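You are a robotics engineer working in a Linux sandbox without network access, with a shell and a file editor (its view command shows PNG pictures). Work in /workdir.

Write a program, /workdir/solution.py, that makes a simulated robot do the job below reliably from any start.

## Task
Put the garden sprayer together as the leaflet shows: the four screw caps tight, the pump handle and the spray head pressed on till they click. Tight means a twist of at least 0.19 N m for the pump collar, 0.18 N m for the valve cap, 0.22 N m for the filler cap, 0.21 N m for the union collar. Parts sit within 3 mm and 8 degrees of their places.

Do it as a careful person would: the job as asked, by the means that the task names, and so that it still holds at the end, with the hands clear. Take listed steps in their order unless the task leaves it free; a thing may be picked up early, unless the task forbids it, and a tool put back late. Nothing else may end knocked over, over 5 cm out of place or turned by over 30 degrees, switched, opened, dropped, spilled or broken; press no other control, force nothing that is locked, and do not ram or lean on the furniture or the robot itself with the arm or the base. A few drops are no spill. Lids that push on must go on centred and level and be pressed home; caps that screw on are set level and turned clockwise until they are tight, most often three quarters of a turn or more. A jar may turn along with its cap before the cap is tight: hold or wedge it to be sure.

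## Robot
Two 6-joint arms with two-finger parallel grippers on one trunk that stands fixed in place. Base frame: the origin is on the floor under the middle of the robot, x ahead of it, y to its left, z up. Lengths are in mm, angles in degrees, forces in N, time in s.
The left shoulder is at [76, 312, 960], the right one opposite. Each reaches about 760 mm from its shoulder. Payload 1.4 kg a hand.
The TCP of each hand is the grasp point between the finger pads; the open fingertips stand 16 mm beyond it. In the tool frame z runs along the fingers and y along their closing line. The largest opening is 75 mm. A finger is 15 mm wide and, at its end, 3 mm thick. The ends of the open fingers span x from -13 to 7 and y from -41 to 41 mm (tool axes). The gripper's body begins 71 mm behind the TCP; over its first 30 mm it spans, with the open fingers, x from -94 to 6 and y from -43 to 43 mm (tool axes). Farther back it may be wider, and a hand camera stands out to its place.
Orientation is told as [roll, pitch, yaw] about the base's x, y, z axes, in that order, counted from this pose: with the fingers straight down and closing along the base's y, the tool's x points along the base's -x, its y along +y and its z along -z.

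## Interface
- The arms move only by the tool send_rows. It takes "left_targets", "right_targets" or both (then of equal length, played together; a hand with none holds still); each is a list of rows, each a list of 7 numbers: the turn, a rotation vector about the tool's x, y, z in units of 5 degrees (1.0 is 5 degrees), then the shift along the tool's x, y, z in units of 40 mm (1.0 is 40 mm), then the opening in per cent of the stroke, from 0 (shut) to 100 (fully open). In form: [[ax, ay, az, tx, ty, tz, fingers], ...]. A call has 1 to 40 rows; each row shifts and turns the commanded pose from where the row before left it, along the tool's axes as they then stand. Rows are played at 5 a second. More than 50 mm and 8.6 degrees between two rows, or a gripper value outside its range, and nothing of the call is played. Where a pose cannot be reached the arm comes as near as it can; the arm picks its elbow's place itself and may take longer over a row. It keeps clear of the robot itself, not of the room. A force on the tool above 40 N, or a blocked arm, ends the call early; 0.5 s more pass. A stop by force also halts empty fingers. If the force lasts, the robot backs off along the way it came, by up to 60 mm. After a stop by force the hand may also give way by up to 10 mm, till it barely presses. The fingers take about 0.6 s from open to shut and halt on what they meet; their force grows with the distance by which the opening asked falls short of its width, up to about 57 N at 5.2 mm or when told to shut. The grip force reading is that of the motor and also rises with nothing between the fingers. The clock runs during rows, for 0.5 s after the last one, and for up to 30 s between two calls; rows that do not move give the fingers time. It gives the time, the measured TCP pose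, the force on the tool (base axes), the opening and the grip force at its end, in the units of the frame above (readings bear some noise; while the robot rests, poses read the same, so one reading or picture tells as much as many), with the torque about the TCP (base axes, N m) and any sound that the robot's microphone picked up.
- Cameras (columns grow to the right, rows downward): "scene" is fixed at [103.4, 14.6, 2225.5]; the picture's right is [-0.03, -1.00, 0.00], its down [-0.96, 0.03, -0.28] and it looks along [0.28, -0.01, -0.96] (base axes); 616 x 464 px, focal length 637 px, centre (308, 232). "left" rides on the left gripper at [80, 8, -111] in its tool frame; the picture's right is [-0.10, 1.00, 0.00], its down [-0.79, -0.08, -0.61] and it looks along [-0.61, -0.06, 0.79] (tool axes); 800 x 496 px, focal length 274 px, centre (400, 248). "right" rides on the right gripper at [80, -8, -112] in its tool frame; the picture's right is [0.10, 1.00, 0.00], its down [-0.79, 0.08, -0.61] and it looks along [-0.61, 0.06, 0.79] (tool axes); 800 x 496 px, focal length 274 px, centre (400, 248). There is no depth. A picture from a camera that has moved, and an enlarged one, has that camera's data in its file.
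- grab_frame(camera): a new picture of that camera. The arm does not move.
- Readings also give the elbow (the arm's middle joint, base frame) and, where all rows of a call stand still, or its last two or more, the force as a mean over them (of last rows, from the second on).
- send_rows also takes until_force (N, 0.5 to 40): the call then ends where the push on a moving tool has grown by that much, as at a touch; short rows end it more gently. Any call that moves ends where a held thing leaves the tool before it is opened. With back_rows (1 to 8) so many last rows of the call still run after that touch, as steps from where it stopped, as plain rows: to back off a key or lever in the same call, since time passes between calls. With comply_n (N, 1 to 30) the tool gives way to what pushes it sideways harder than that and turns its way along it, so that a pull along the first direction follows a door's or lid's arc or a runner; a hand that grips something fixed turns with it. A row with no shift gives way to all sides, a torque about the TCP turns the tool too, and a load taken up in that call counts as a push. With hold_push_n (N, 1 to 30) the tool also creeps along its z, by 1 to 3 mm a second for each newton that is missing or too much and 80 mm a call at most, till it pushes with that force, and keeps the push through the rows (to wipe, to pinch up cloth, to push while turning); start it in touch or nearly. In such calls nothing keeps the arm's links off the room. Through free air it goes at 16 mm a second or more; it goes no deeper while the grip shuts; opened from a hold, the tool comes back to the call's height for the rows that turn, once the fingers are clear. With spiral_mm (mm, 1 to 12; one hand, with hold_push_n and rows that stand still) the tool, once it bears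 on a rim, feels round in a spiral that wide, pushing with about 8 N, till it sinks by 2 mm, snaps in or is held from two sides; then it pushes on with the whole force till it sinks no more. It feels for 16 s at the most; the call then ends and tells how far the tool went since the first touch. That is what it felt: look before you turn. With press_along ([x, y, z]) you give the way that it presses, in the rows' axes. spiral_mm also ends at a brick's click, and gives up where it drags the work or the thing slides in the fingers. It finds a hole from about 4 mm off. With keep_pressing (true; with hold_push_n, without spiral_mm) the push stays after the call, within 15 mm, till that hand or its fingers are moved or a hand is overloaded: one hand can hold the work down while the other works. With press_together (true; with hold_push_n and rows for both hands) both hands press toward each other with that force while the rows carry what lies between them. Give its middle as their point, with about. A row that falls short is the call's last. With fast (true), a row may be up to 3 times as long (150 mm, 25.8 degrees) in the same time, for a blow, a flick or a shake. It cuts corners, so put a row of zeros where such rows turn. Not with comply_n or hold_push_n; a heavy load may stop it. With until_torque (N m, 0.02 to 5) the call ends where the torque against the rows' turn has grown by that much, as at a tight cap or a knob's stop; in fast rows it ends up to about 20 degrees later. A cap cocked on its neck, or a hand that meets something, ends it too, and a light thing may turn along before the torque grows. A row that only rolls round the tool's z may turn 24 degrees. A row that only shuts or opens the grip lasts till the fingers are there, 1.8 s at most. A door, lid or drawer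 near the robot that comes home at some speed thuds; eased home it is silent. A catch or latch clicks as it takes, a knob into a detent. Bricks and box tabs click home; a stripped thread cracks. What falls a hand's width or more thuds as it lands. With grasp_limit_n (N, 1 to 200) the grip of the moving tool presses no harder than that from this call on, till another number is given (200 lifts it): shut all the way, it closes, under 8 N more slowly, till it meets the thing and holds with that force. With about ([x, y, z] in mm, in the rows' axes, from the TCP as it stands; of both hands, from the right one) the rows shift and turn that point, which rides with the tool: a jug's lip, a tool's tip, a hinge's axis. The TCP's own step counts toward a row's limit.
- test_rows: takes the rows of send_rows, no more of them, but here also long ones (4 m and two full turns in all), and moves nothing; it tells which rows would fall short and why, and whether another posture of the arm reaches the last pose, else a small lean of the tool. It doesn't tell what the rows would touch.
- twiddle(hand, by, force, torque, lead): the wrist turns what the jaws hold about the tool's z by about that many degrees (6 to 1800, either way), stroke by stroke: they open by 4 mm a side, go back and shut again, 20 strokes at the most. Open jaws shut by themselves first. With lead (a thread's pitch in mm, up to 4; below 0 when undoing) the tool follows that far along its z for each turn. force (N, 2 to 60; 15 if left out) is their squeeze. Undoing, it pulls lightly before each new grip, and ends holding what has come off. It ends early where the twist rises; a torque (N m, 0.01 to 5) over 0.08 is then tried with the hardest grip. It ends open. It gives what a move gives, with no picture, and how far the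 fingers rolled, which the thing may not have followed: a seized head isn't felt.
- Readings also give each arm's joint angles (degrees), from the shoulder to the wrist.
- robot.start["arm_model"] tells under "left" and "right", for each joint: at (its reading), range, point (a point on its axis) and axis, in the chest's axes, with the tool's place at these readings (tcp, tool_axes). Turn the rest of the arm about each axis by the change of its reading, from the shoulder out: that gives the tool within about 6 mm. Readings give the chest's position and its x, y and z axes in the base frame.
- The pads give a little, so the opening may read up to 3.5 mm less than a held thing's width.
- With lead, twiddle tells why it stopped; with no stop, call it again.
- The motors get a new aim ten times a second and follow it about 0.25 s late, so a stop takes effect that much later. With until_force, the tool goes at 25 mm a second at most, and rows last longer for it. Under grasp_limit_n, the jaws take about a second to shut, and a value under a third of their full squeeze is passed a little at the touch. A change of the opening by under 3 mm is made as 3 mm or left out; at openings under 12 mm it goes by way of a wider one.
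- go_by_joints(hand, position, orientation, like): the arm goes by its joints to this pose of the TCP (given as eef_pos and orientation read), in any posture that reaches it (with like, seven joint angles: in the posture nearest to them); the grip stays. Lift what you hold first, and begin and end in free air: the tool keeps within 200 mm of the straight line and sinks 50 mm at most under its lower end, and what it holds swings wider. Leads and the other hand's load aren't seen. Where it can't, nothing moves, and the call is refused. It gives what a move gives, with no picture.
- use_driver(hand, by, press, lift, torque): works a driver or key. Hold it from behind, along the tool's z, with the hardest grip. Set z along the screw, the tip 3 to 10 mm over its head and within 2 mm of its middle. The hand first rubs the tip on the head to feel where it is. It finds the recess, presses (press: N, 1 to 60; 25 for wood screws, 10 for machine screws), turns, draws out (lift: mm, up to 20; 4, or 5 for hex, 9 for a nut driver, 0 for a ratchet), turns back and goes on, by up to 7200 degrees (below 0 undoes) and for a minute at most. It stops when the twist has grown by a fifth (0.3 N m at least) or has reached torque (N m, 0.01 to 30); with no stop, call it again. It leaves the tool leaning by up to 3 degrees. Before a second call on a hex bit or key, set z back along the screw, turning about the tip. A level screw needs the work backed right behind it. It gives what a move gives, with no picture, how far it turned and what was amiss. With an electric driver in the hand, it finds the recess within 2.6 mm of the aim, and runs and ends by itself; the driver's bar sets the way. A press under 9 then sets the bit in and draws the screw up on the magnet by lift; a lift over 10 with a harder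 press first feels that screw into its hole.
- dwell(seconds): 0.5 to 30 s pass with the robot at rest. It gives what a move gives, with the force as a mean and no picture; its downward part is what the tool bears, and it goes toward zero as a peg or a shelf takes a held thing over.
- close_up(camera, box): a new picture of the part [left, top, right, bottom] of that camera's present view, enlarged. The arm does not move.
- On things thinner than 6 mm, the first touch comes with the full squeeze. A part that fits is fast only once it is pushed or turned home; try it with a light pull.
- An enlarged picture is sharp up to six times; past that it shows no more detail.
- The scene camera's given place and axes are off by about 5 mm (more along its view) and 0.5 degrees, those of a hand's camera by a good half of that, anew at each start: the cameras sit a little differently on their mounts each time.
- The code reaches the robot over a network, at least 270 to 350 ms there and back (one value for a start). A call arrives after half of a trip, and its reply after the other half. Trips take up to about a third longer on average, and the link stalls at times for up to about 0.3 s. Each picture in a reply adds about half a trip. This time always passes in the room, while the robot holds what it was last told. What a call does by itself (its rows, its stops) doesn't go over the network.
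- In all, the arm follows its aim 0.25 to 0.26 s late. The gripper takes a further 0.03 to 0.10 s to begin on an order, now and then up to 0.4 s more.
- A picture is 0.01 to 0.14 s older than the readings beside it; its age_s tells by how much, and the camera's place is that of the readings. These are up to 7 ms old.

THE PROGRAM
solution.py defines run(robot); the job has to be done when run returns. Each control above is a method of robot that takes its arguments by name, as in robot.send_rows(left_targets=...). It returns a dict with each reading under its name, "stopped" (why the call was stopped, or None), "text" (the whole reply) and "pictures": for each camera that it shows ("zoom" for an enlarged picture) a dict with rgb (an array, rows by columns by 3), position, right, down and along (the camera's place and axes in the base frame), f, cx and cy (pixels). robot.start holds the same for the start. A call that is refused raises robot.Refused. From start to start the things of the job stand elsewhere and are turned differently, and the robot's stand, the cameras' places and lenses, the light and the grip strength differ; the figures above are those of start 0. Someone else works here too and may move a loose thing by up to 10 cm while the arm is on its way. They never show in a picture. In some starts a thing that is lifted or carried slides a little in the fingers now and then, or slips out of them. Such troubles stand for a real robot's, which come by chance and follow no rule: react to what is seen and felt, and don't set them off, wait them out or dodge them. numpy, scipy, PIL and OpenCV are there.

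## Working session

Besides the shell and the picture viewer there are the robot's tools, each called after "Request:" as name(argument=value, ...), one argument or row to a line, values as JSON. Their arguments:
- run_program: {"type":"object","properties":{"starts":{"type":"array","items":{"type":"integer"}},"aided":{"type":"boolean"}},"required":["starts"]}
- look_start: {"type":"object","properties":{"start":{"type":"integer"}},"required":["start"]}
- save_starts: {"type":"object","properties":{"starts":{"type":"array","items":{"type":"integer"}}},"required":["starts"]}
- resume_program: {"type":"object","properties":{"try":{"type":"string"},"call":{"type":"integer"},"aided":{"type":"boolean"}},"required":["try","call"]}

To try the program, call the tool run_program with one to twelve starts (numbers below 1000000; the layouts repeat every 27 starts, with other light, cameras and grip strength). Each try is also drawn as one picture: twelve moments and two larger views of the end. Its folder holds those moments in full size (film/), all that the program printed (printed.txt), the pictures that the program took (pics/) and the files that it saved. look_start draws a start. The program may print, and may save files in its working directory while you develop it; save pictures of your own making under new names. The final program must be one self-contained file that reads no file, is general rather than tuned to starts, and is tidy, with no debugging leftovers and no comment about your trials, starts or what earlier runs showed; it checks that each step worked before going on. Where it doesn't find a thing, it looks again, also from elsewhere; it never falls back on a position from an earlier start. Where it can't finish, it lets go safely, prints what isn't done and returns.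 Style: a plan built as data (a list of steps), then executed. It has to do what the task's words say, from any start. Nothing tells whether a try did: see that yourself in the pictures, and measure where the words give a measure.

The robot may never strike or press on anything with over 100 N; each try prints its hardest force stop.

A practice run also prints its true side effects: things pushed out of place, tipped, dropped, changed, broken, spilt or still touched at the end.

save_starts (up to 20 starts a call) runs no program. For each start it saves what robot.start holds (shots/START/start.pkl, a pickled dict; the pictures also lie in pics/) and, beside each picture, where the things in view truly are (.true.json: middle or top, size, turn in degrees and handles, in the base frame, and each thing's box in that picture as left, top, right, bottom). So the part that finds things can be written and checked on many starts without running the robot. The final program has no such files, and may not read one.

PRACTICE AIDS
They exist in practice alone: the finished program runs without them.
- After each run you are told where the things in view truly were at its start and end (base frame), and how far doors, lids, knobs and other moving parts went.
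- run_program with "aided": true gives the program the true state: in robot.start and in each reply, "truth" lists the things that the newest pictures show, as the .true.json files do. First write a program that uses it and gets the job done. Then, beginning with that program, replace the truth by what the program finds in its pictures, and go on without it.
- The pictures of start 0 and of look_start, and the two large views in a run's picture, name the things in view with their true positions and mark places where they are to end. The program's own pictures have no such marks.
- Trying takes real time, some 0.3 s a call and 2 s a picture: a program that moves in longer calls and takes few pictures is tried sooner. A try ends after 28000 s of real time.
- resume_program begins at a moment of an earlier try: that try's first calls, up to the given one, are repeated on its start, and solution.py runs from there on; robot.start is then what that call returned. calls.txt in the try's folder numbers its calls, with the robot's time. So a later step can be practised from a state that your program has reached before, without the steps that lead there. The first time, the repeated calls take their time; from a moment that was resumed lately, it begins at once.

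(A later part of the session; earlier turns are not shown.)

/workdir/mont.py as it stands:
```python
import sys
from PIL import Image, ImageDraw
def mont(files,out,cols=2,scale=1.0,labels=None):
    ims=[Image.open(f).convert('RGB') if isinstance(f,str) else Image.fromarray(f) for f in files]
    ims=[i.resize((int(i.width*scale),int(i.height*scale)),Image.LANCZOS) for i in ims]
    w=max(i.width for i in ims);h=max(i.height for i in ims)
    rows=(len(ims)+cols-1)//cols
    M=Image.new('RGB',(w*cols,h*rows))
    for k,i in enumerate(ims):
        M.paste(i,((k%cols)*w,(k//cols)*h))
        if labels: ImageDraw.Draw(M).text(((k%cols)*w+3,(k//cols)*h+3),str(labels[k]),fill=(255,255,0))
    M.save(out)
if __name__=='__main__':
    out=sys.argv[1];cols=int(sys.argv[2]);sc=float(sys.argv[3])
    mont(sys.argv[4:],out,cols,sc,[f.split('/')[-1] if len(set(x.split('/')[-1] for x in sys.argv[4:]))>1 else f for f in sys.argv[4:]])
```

View /workdir/start0/pics/000_scene.png

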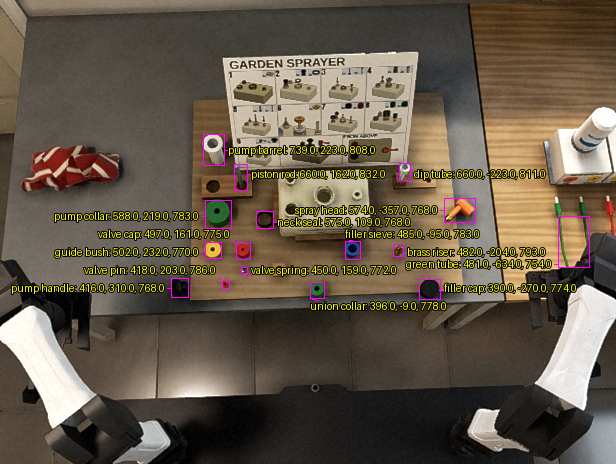

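```bash
cd /workdir/dev && cat > t10.py <<'E'
from rb import *
from viz import *
D=pickle.load(open('/workdir/runs/006_start57/log.pkl','rb'));L=D['log']
for n,idx in enumerate([range(6,18),range(18,31),range(42,54),list(range(54,60))+[31,32,34,35,60,61,63,64]]):
    mont([L[i]['pics'][-1]['rgb'] for i in idx],f'/tmp/p{n}.png',3,.7,[f"{i} {L[i]['tag']}" for i in idx])
E
python t10.py; ls /workdir/runs/001_start0/
```

```text
calls.txt
film
film.png
pics
printed.txt
solution.py
z0.png
z1.png
z2.png
z3.png
z4.png
z5.png
z6.png
z7.png
z8.png
z9.png
```

View /workdir/dev/ref.png

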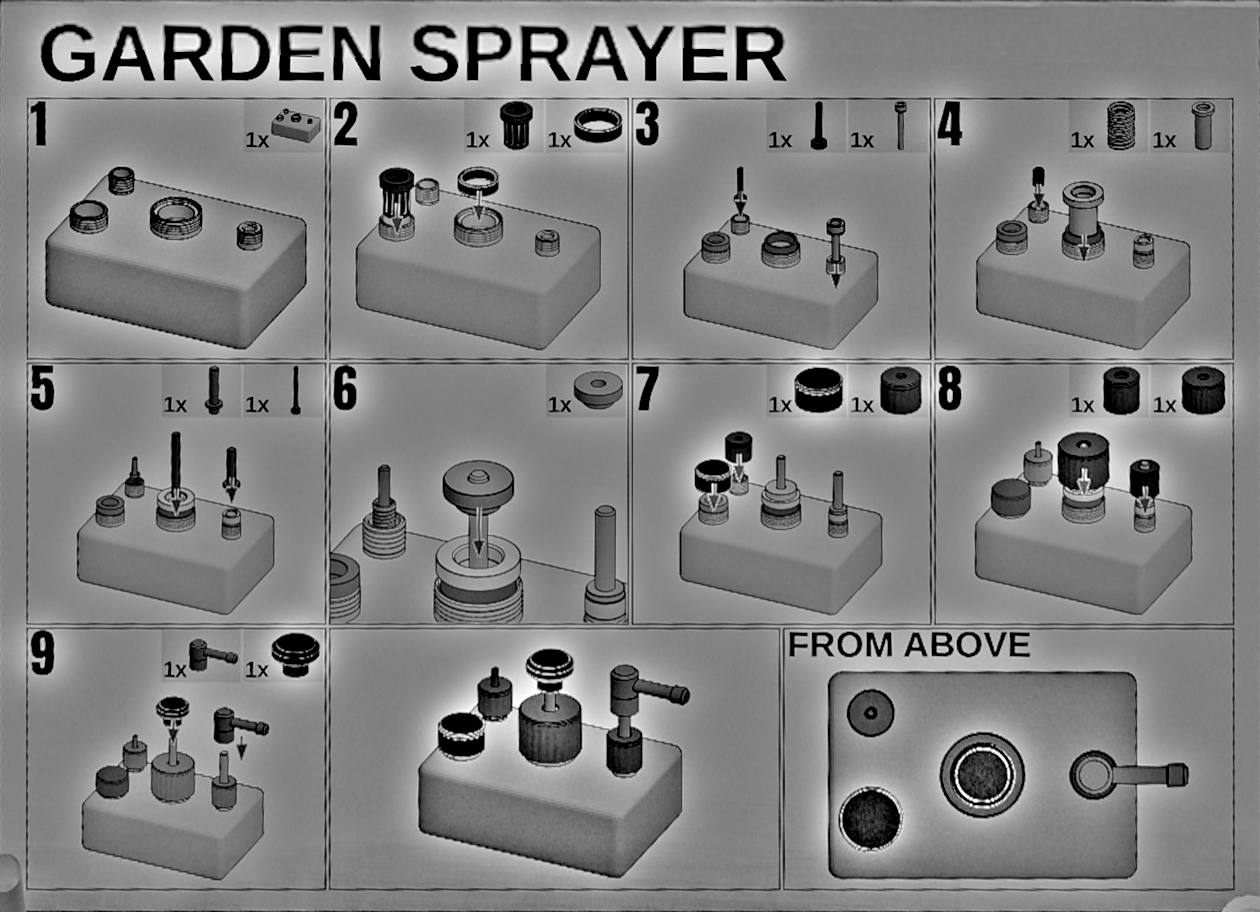

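View /tmp/p0.png

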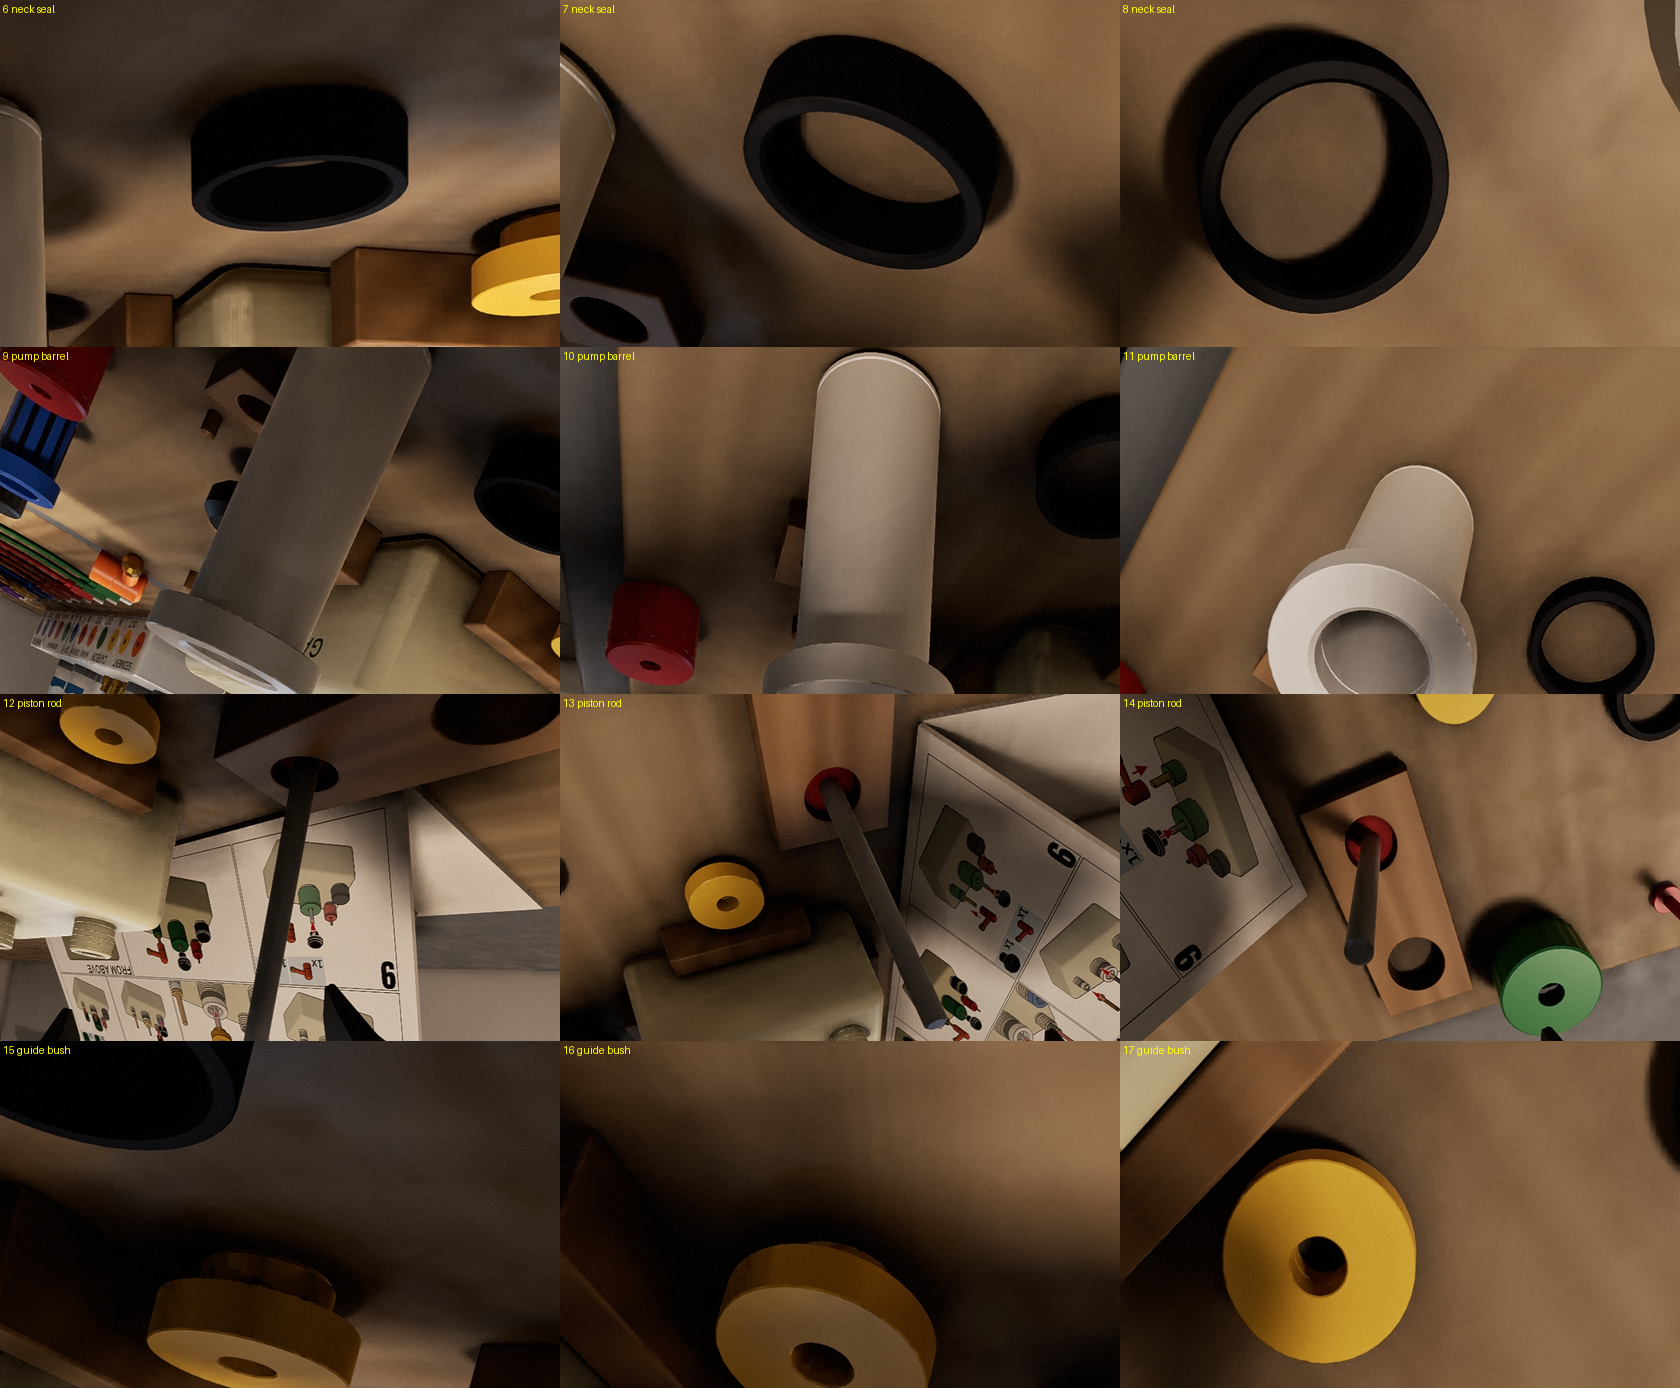

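View /tmp/p1.png

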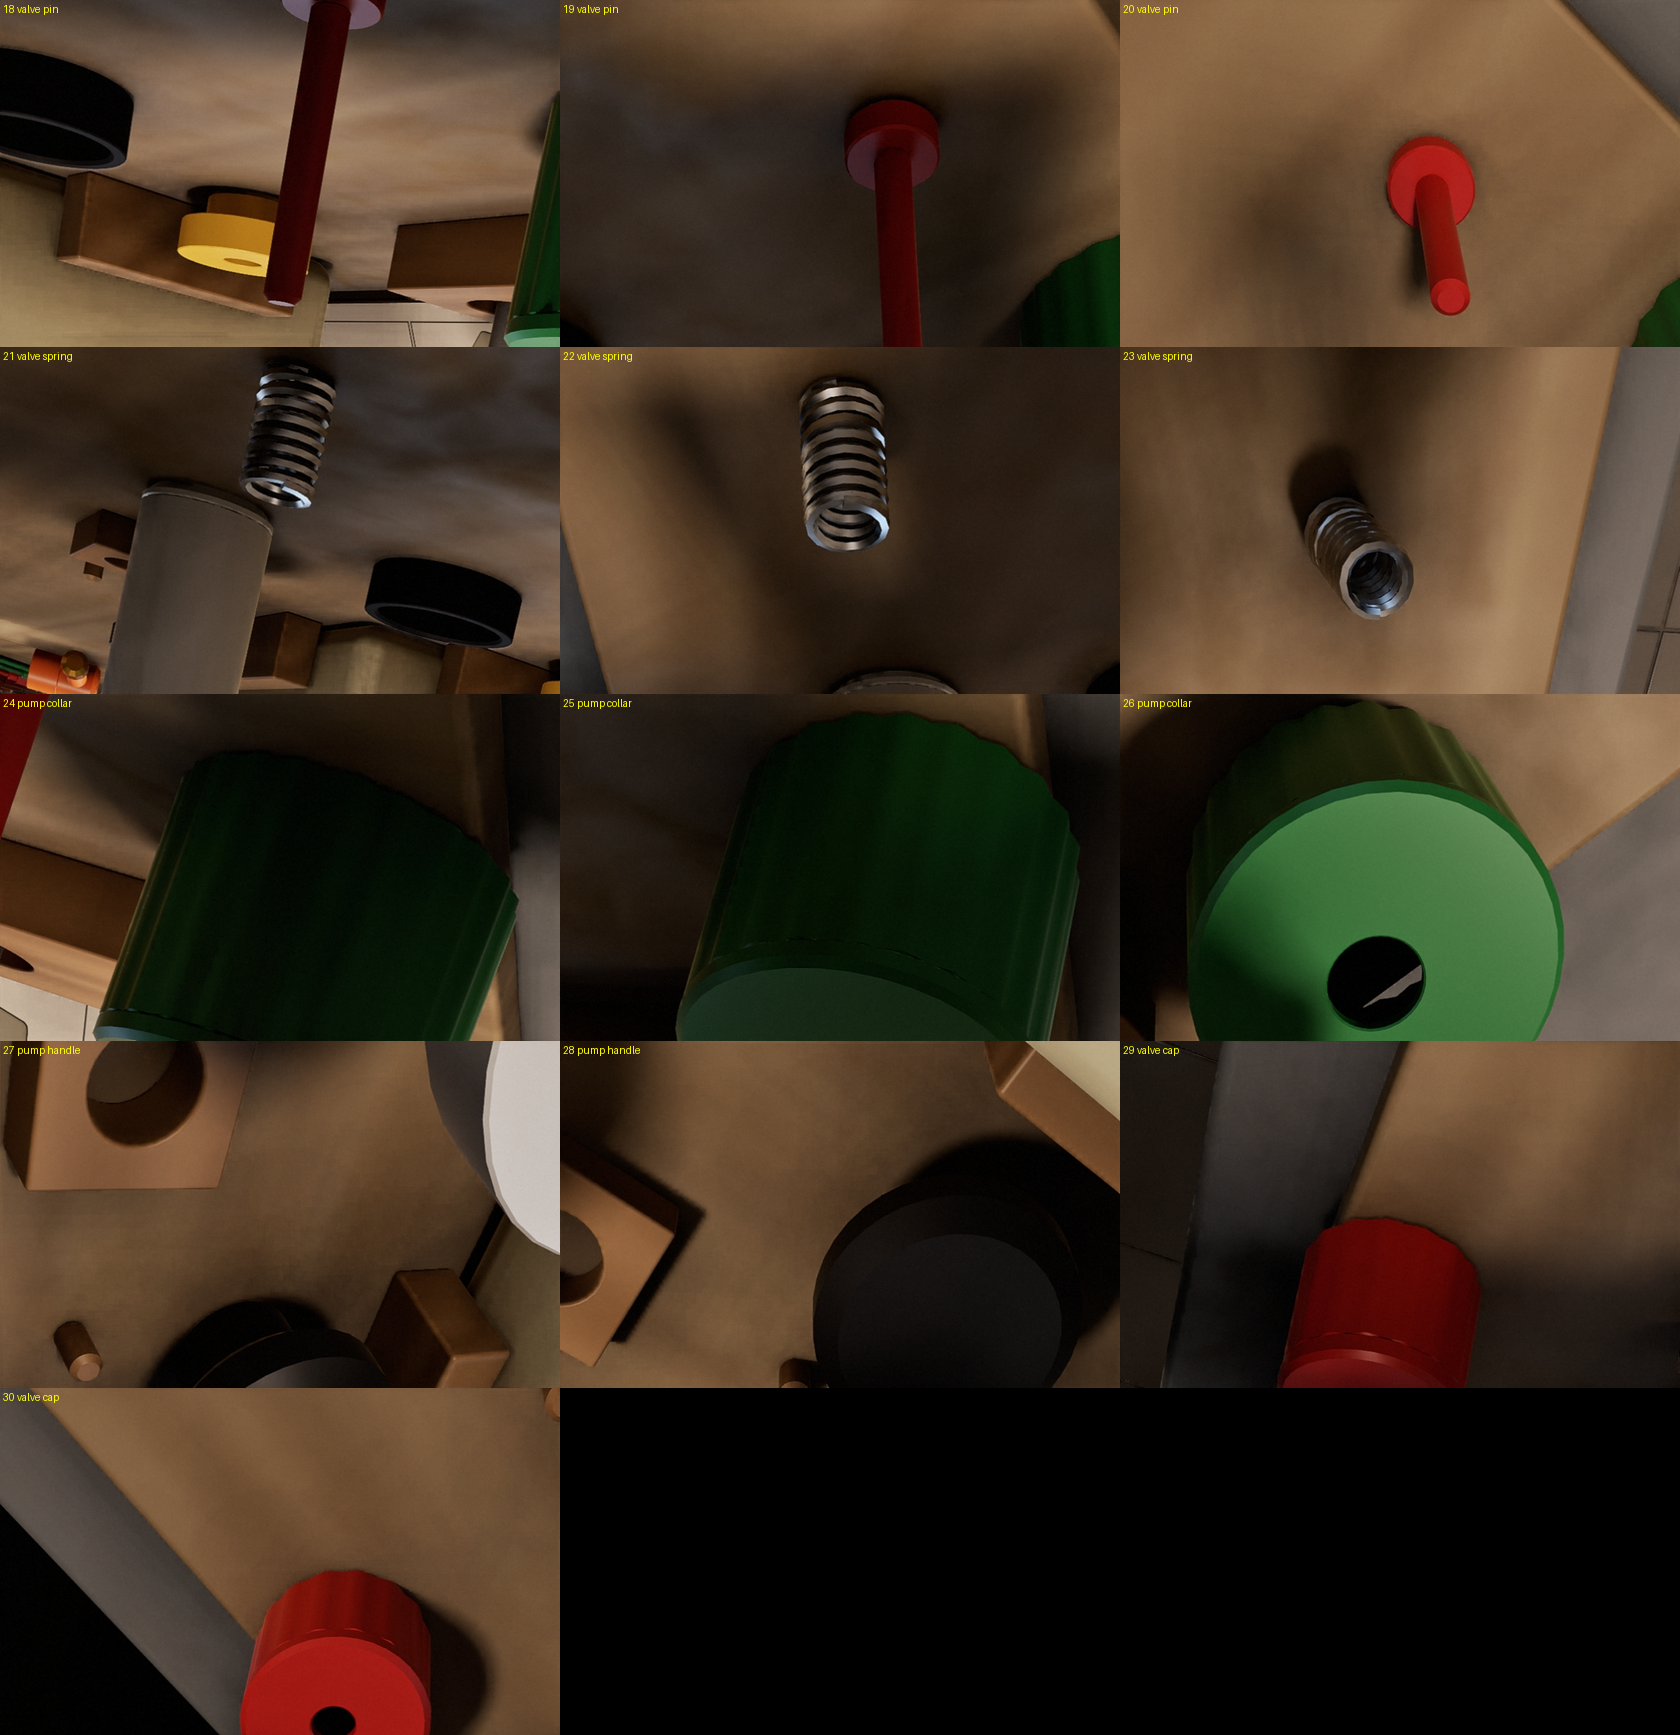

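View /tmp/p2.png

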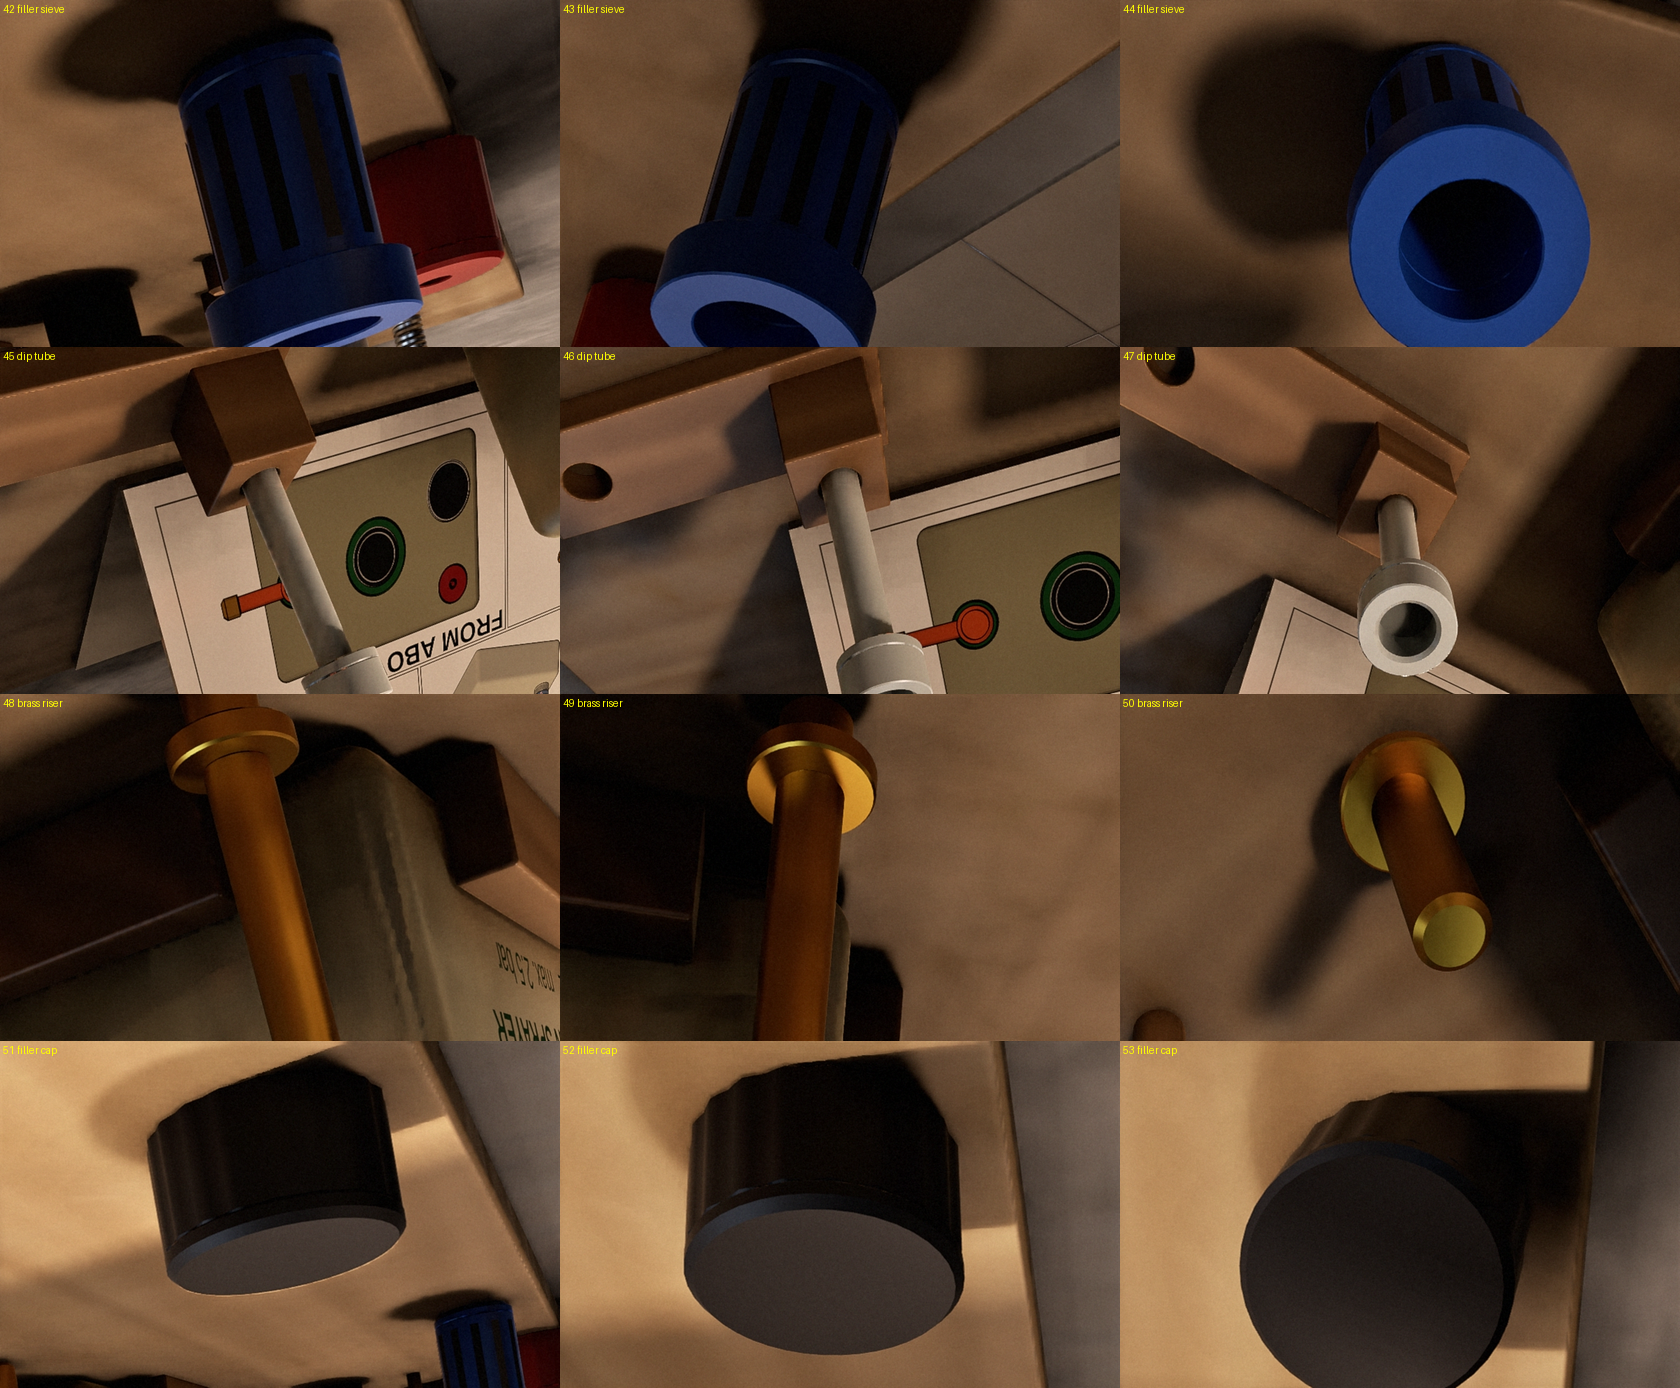

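View /tmp/p3.png

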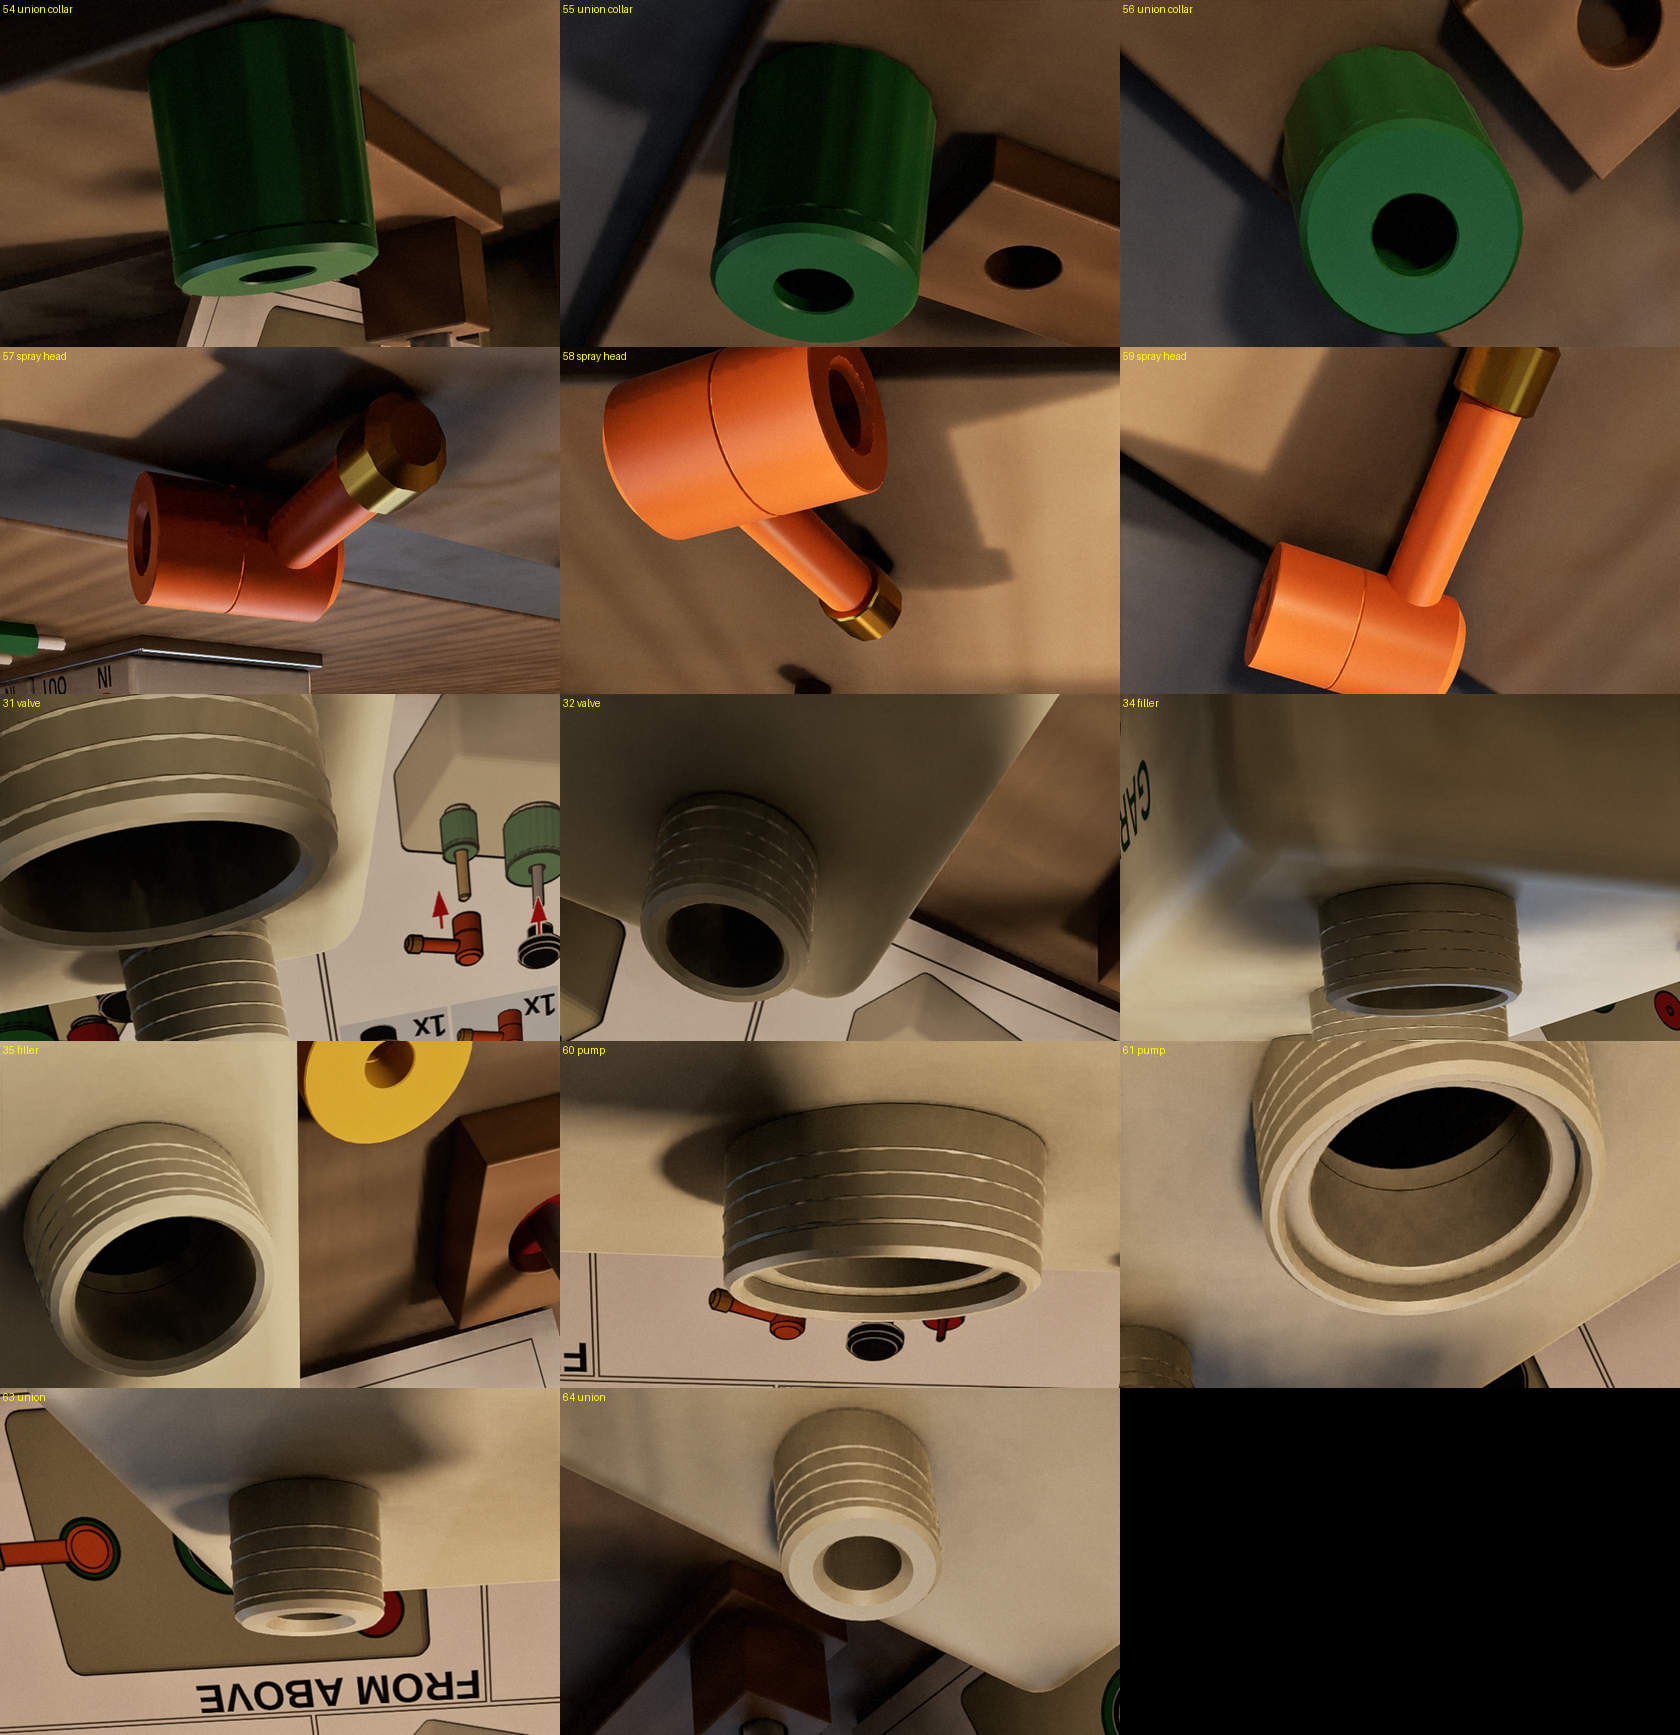

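```bash
cd /workdir/dev && cat > t10.py <<'E'
from rb import *
from viz import *
D=pickle.load(open('/workdir/runs/006_start57/log.pkl','rb'));L=D['log']
g=lambda im:(255*(im/255.)**.6).astype('u1')
ims=[g(L[i]['pics'][-1]['rgb']) for i in (66,68,70,71,72,73,74,75)]+[g(L[i]['pics'][k]['rgb']) for i in(67,69) for k in (0,1)]
mont(ims,'/tmp/a.png',3,.7)
E
python t10.py
```

```text
(no output)
```

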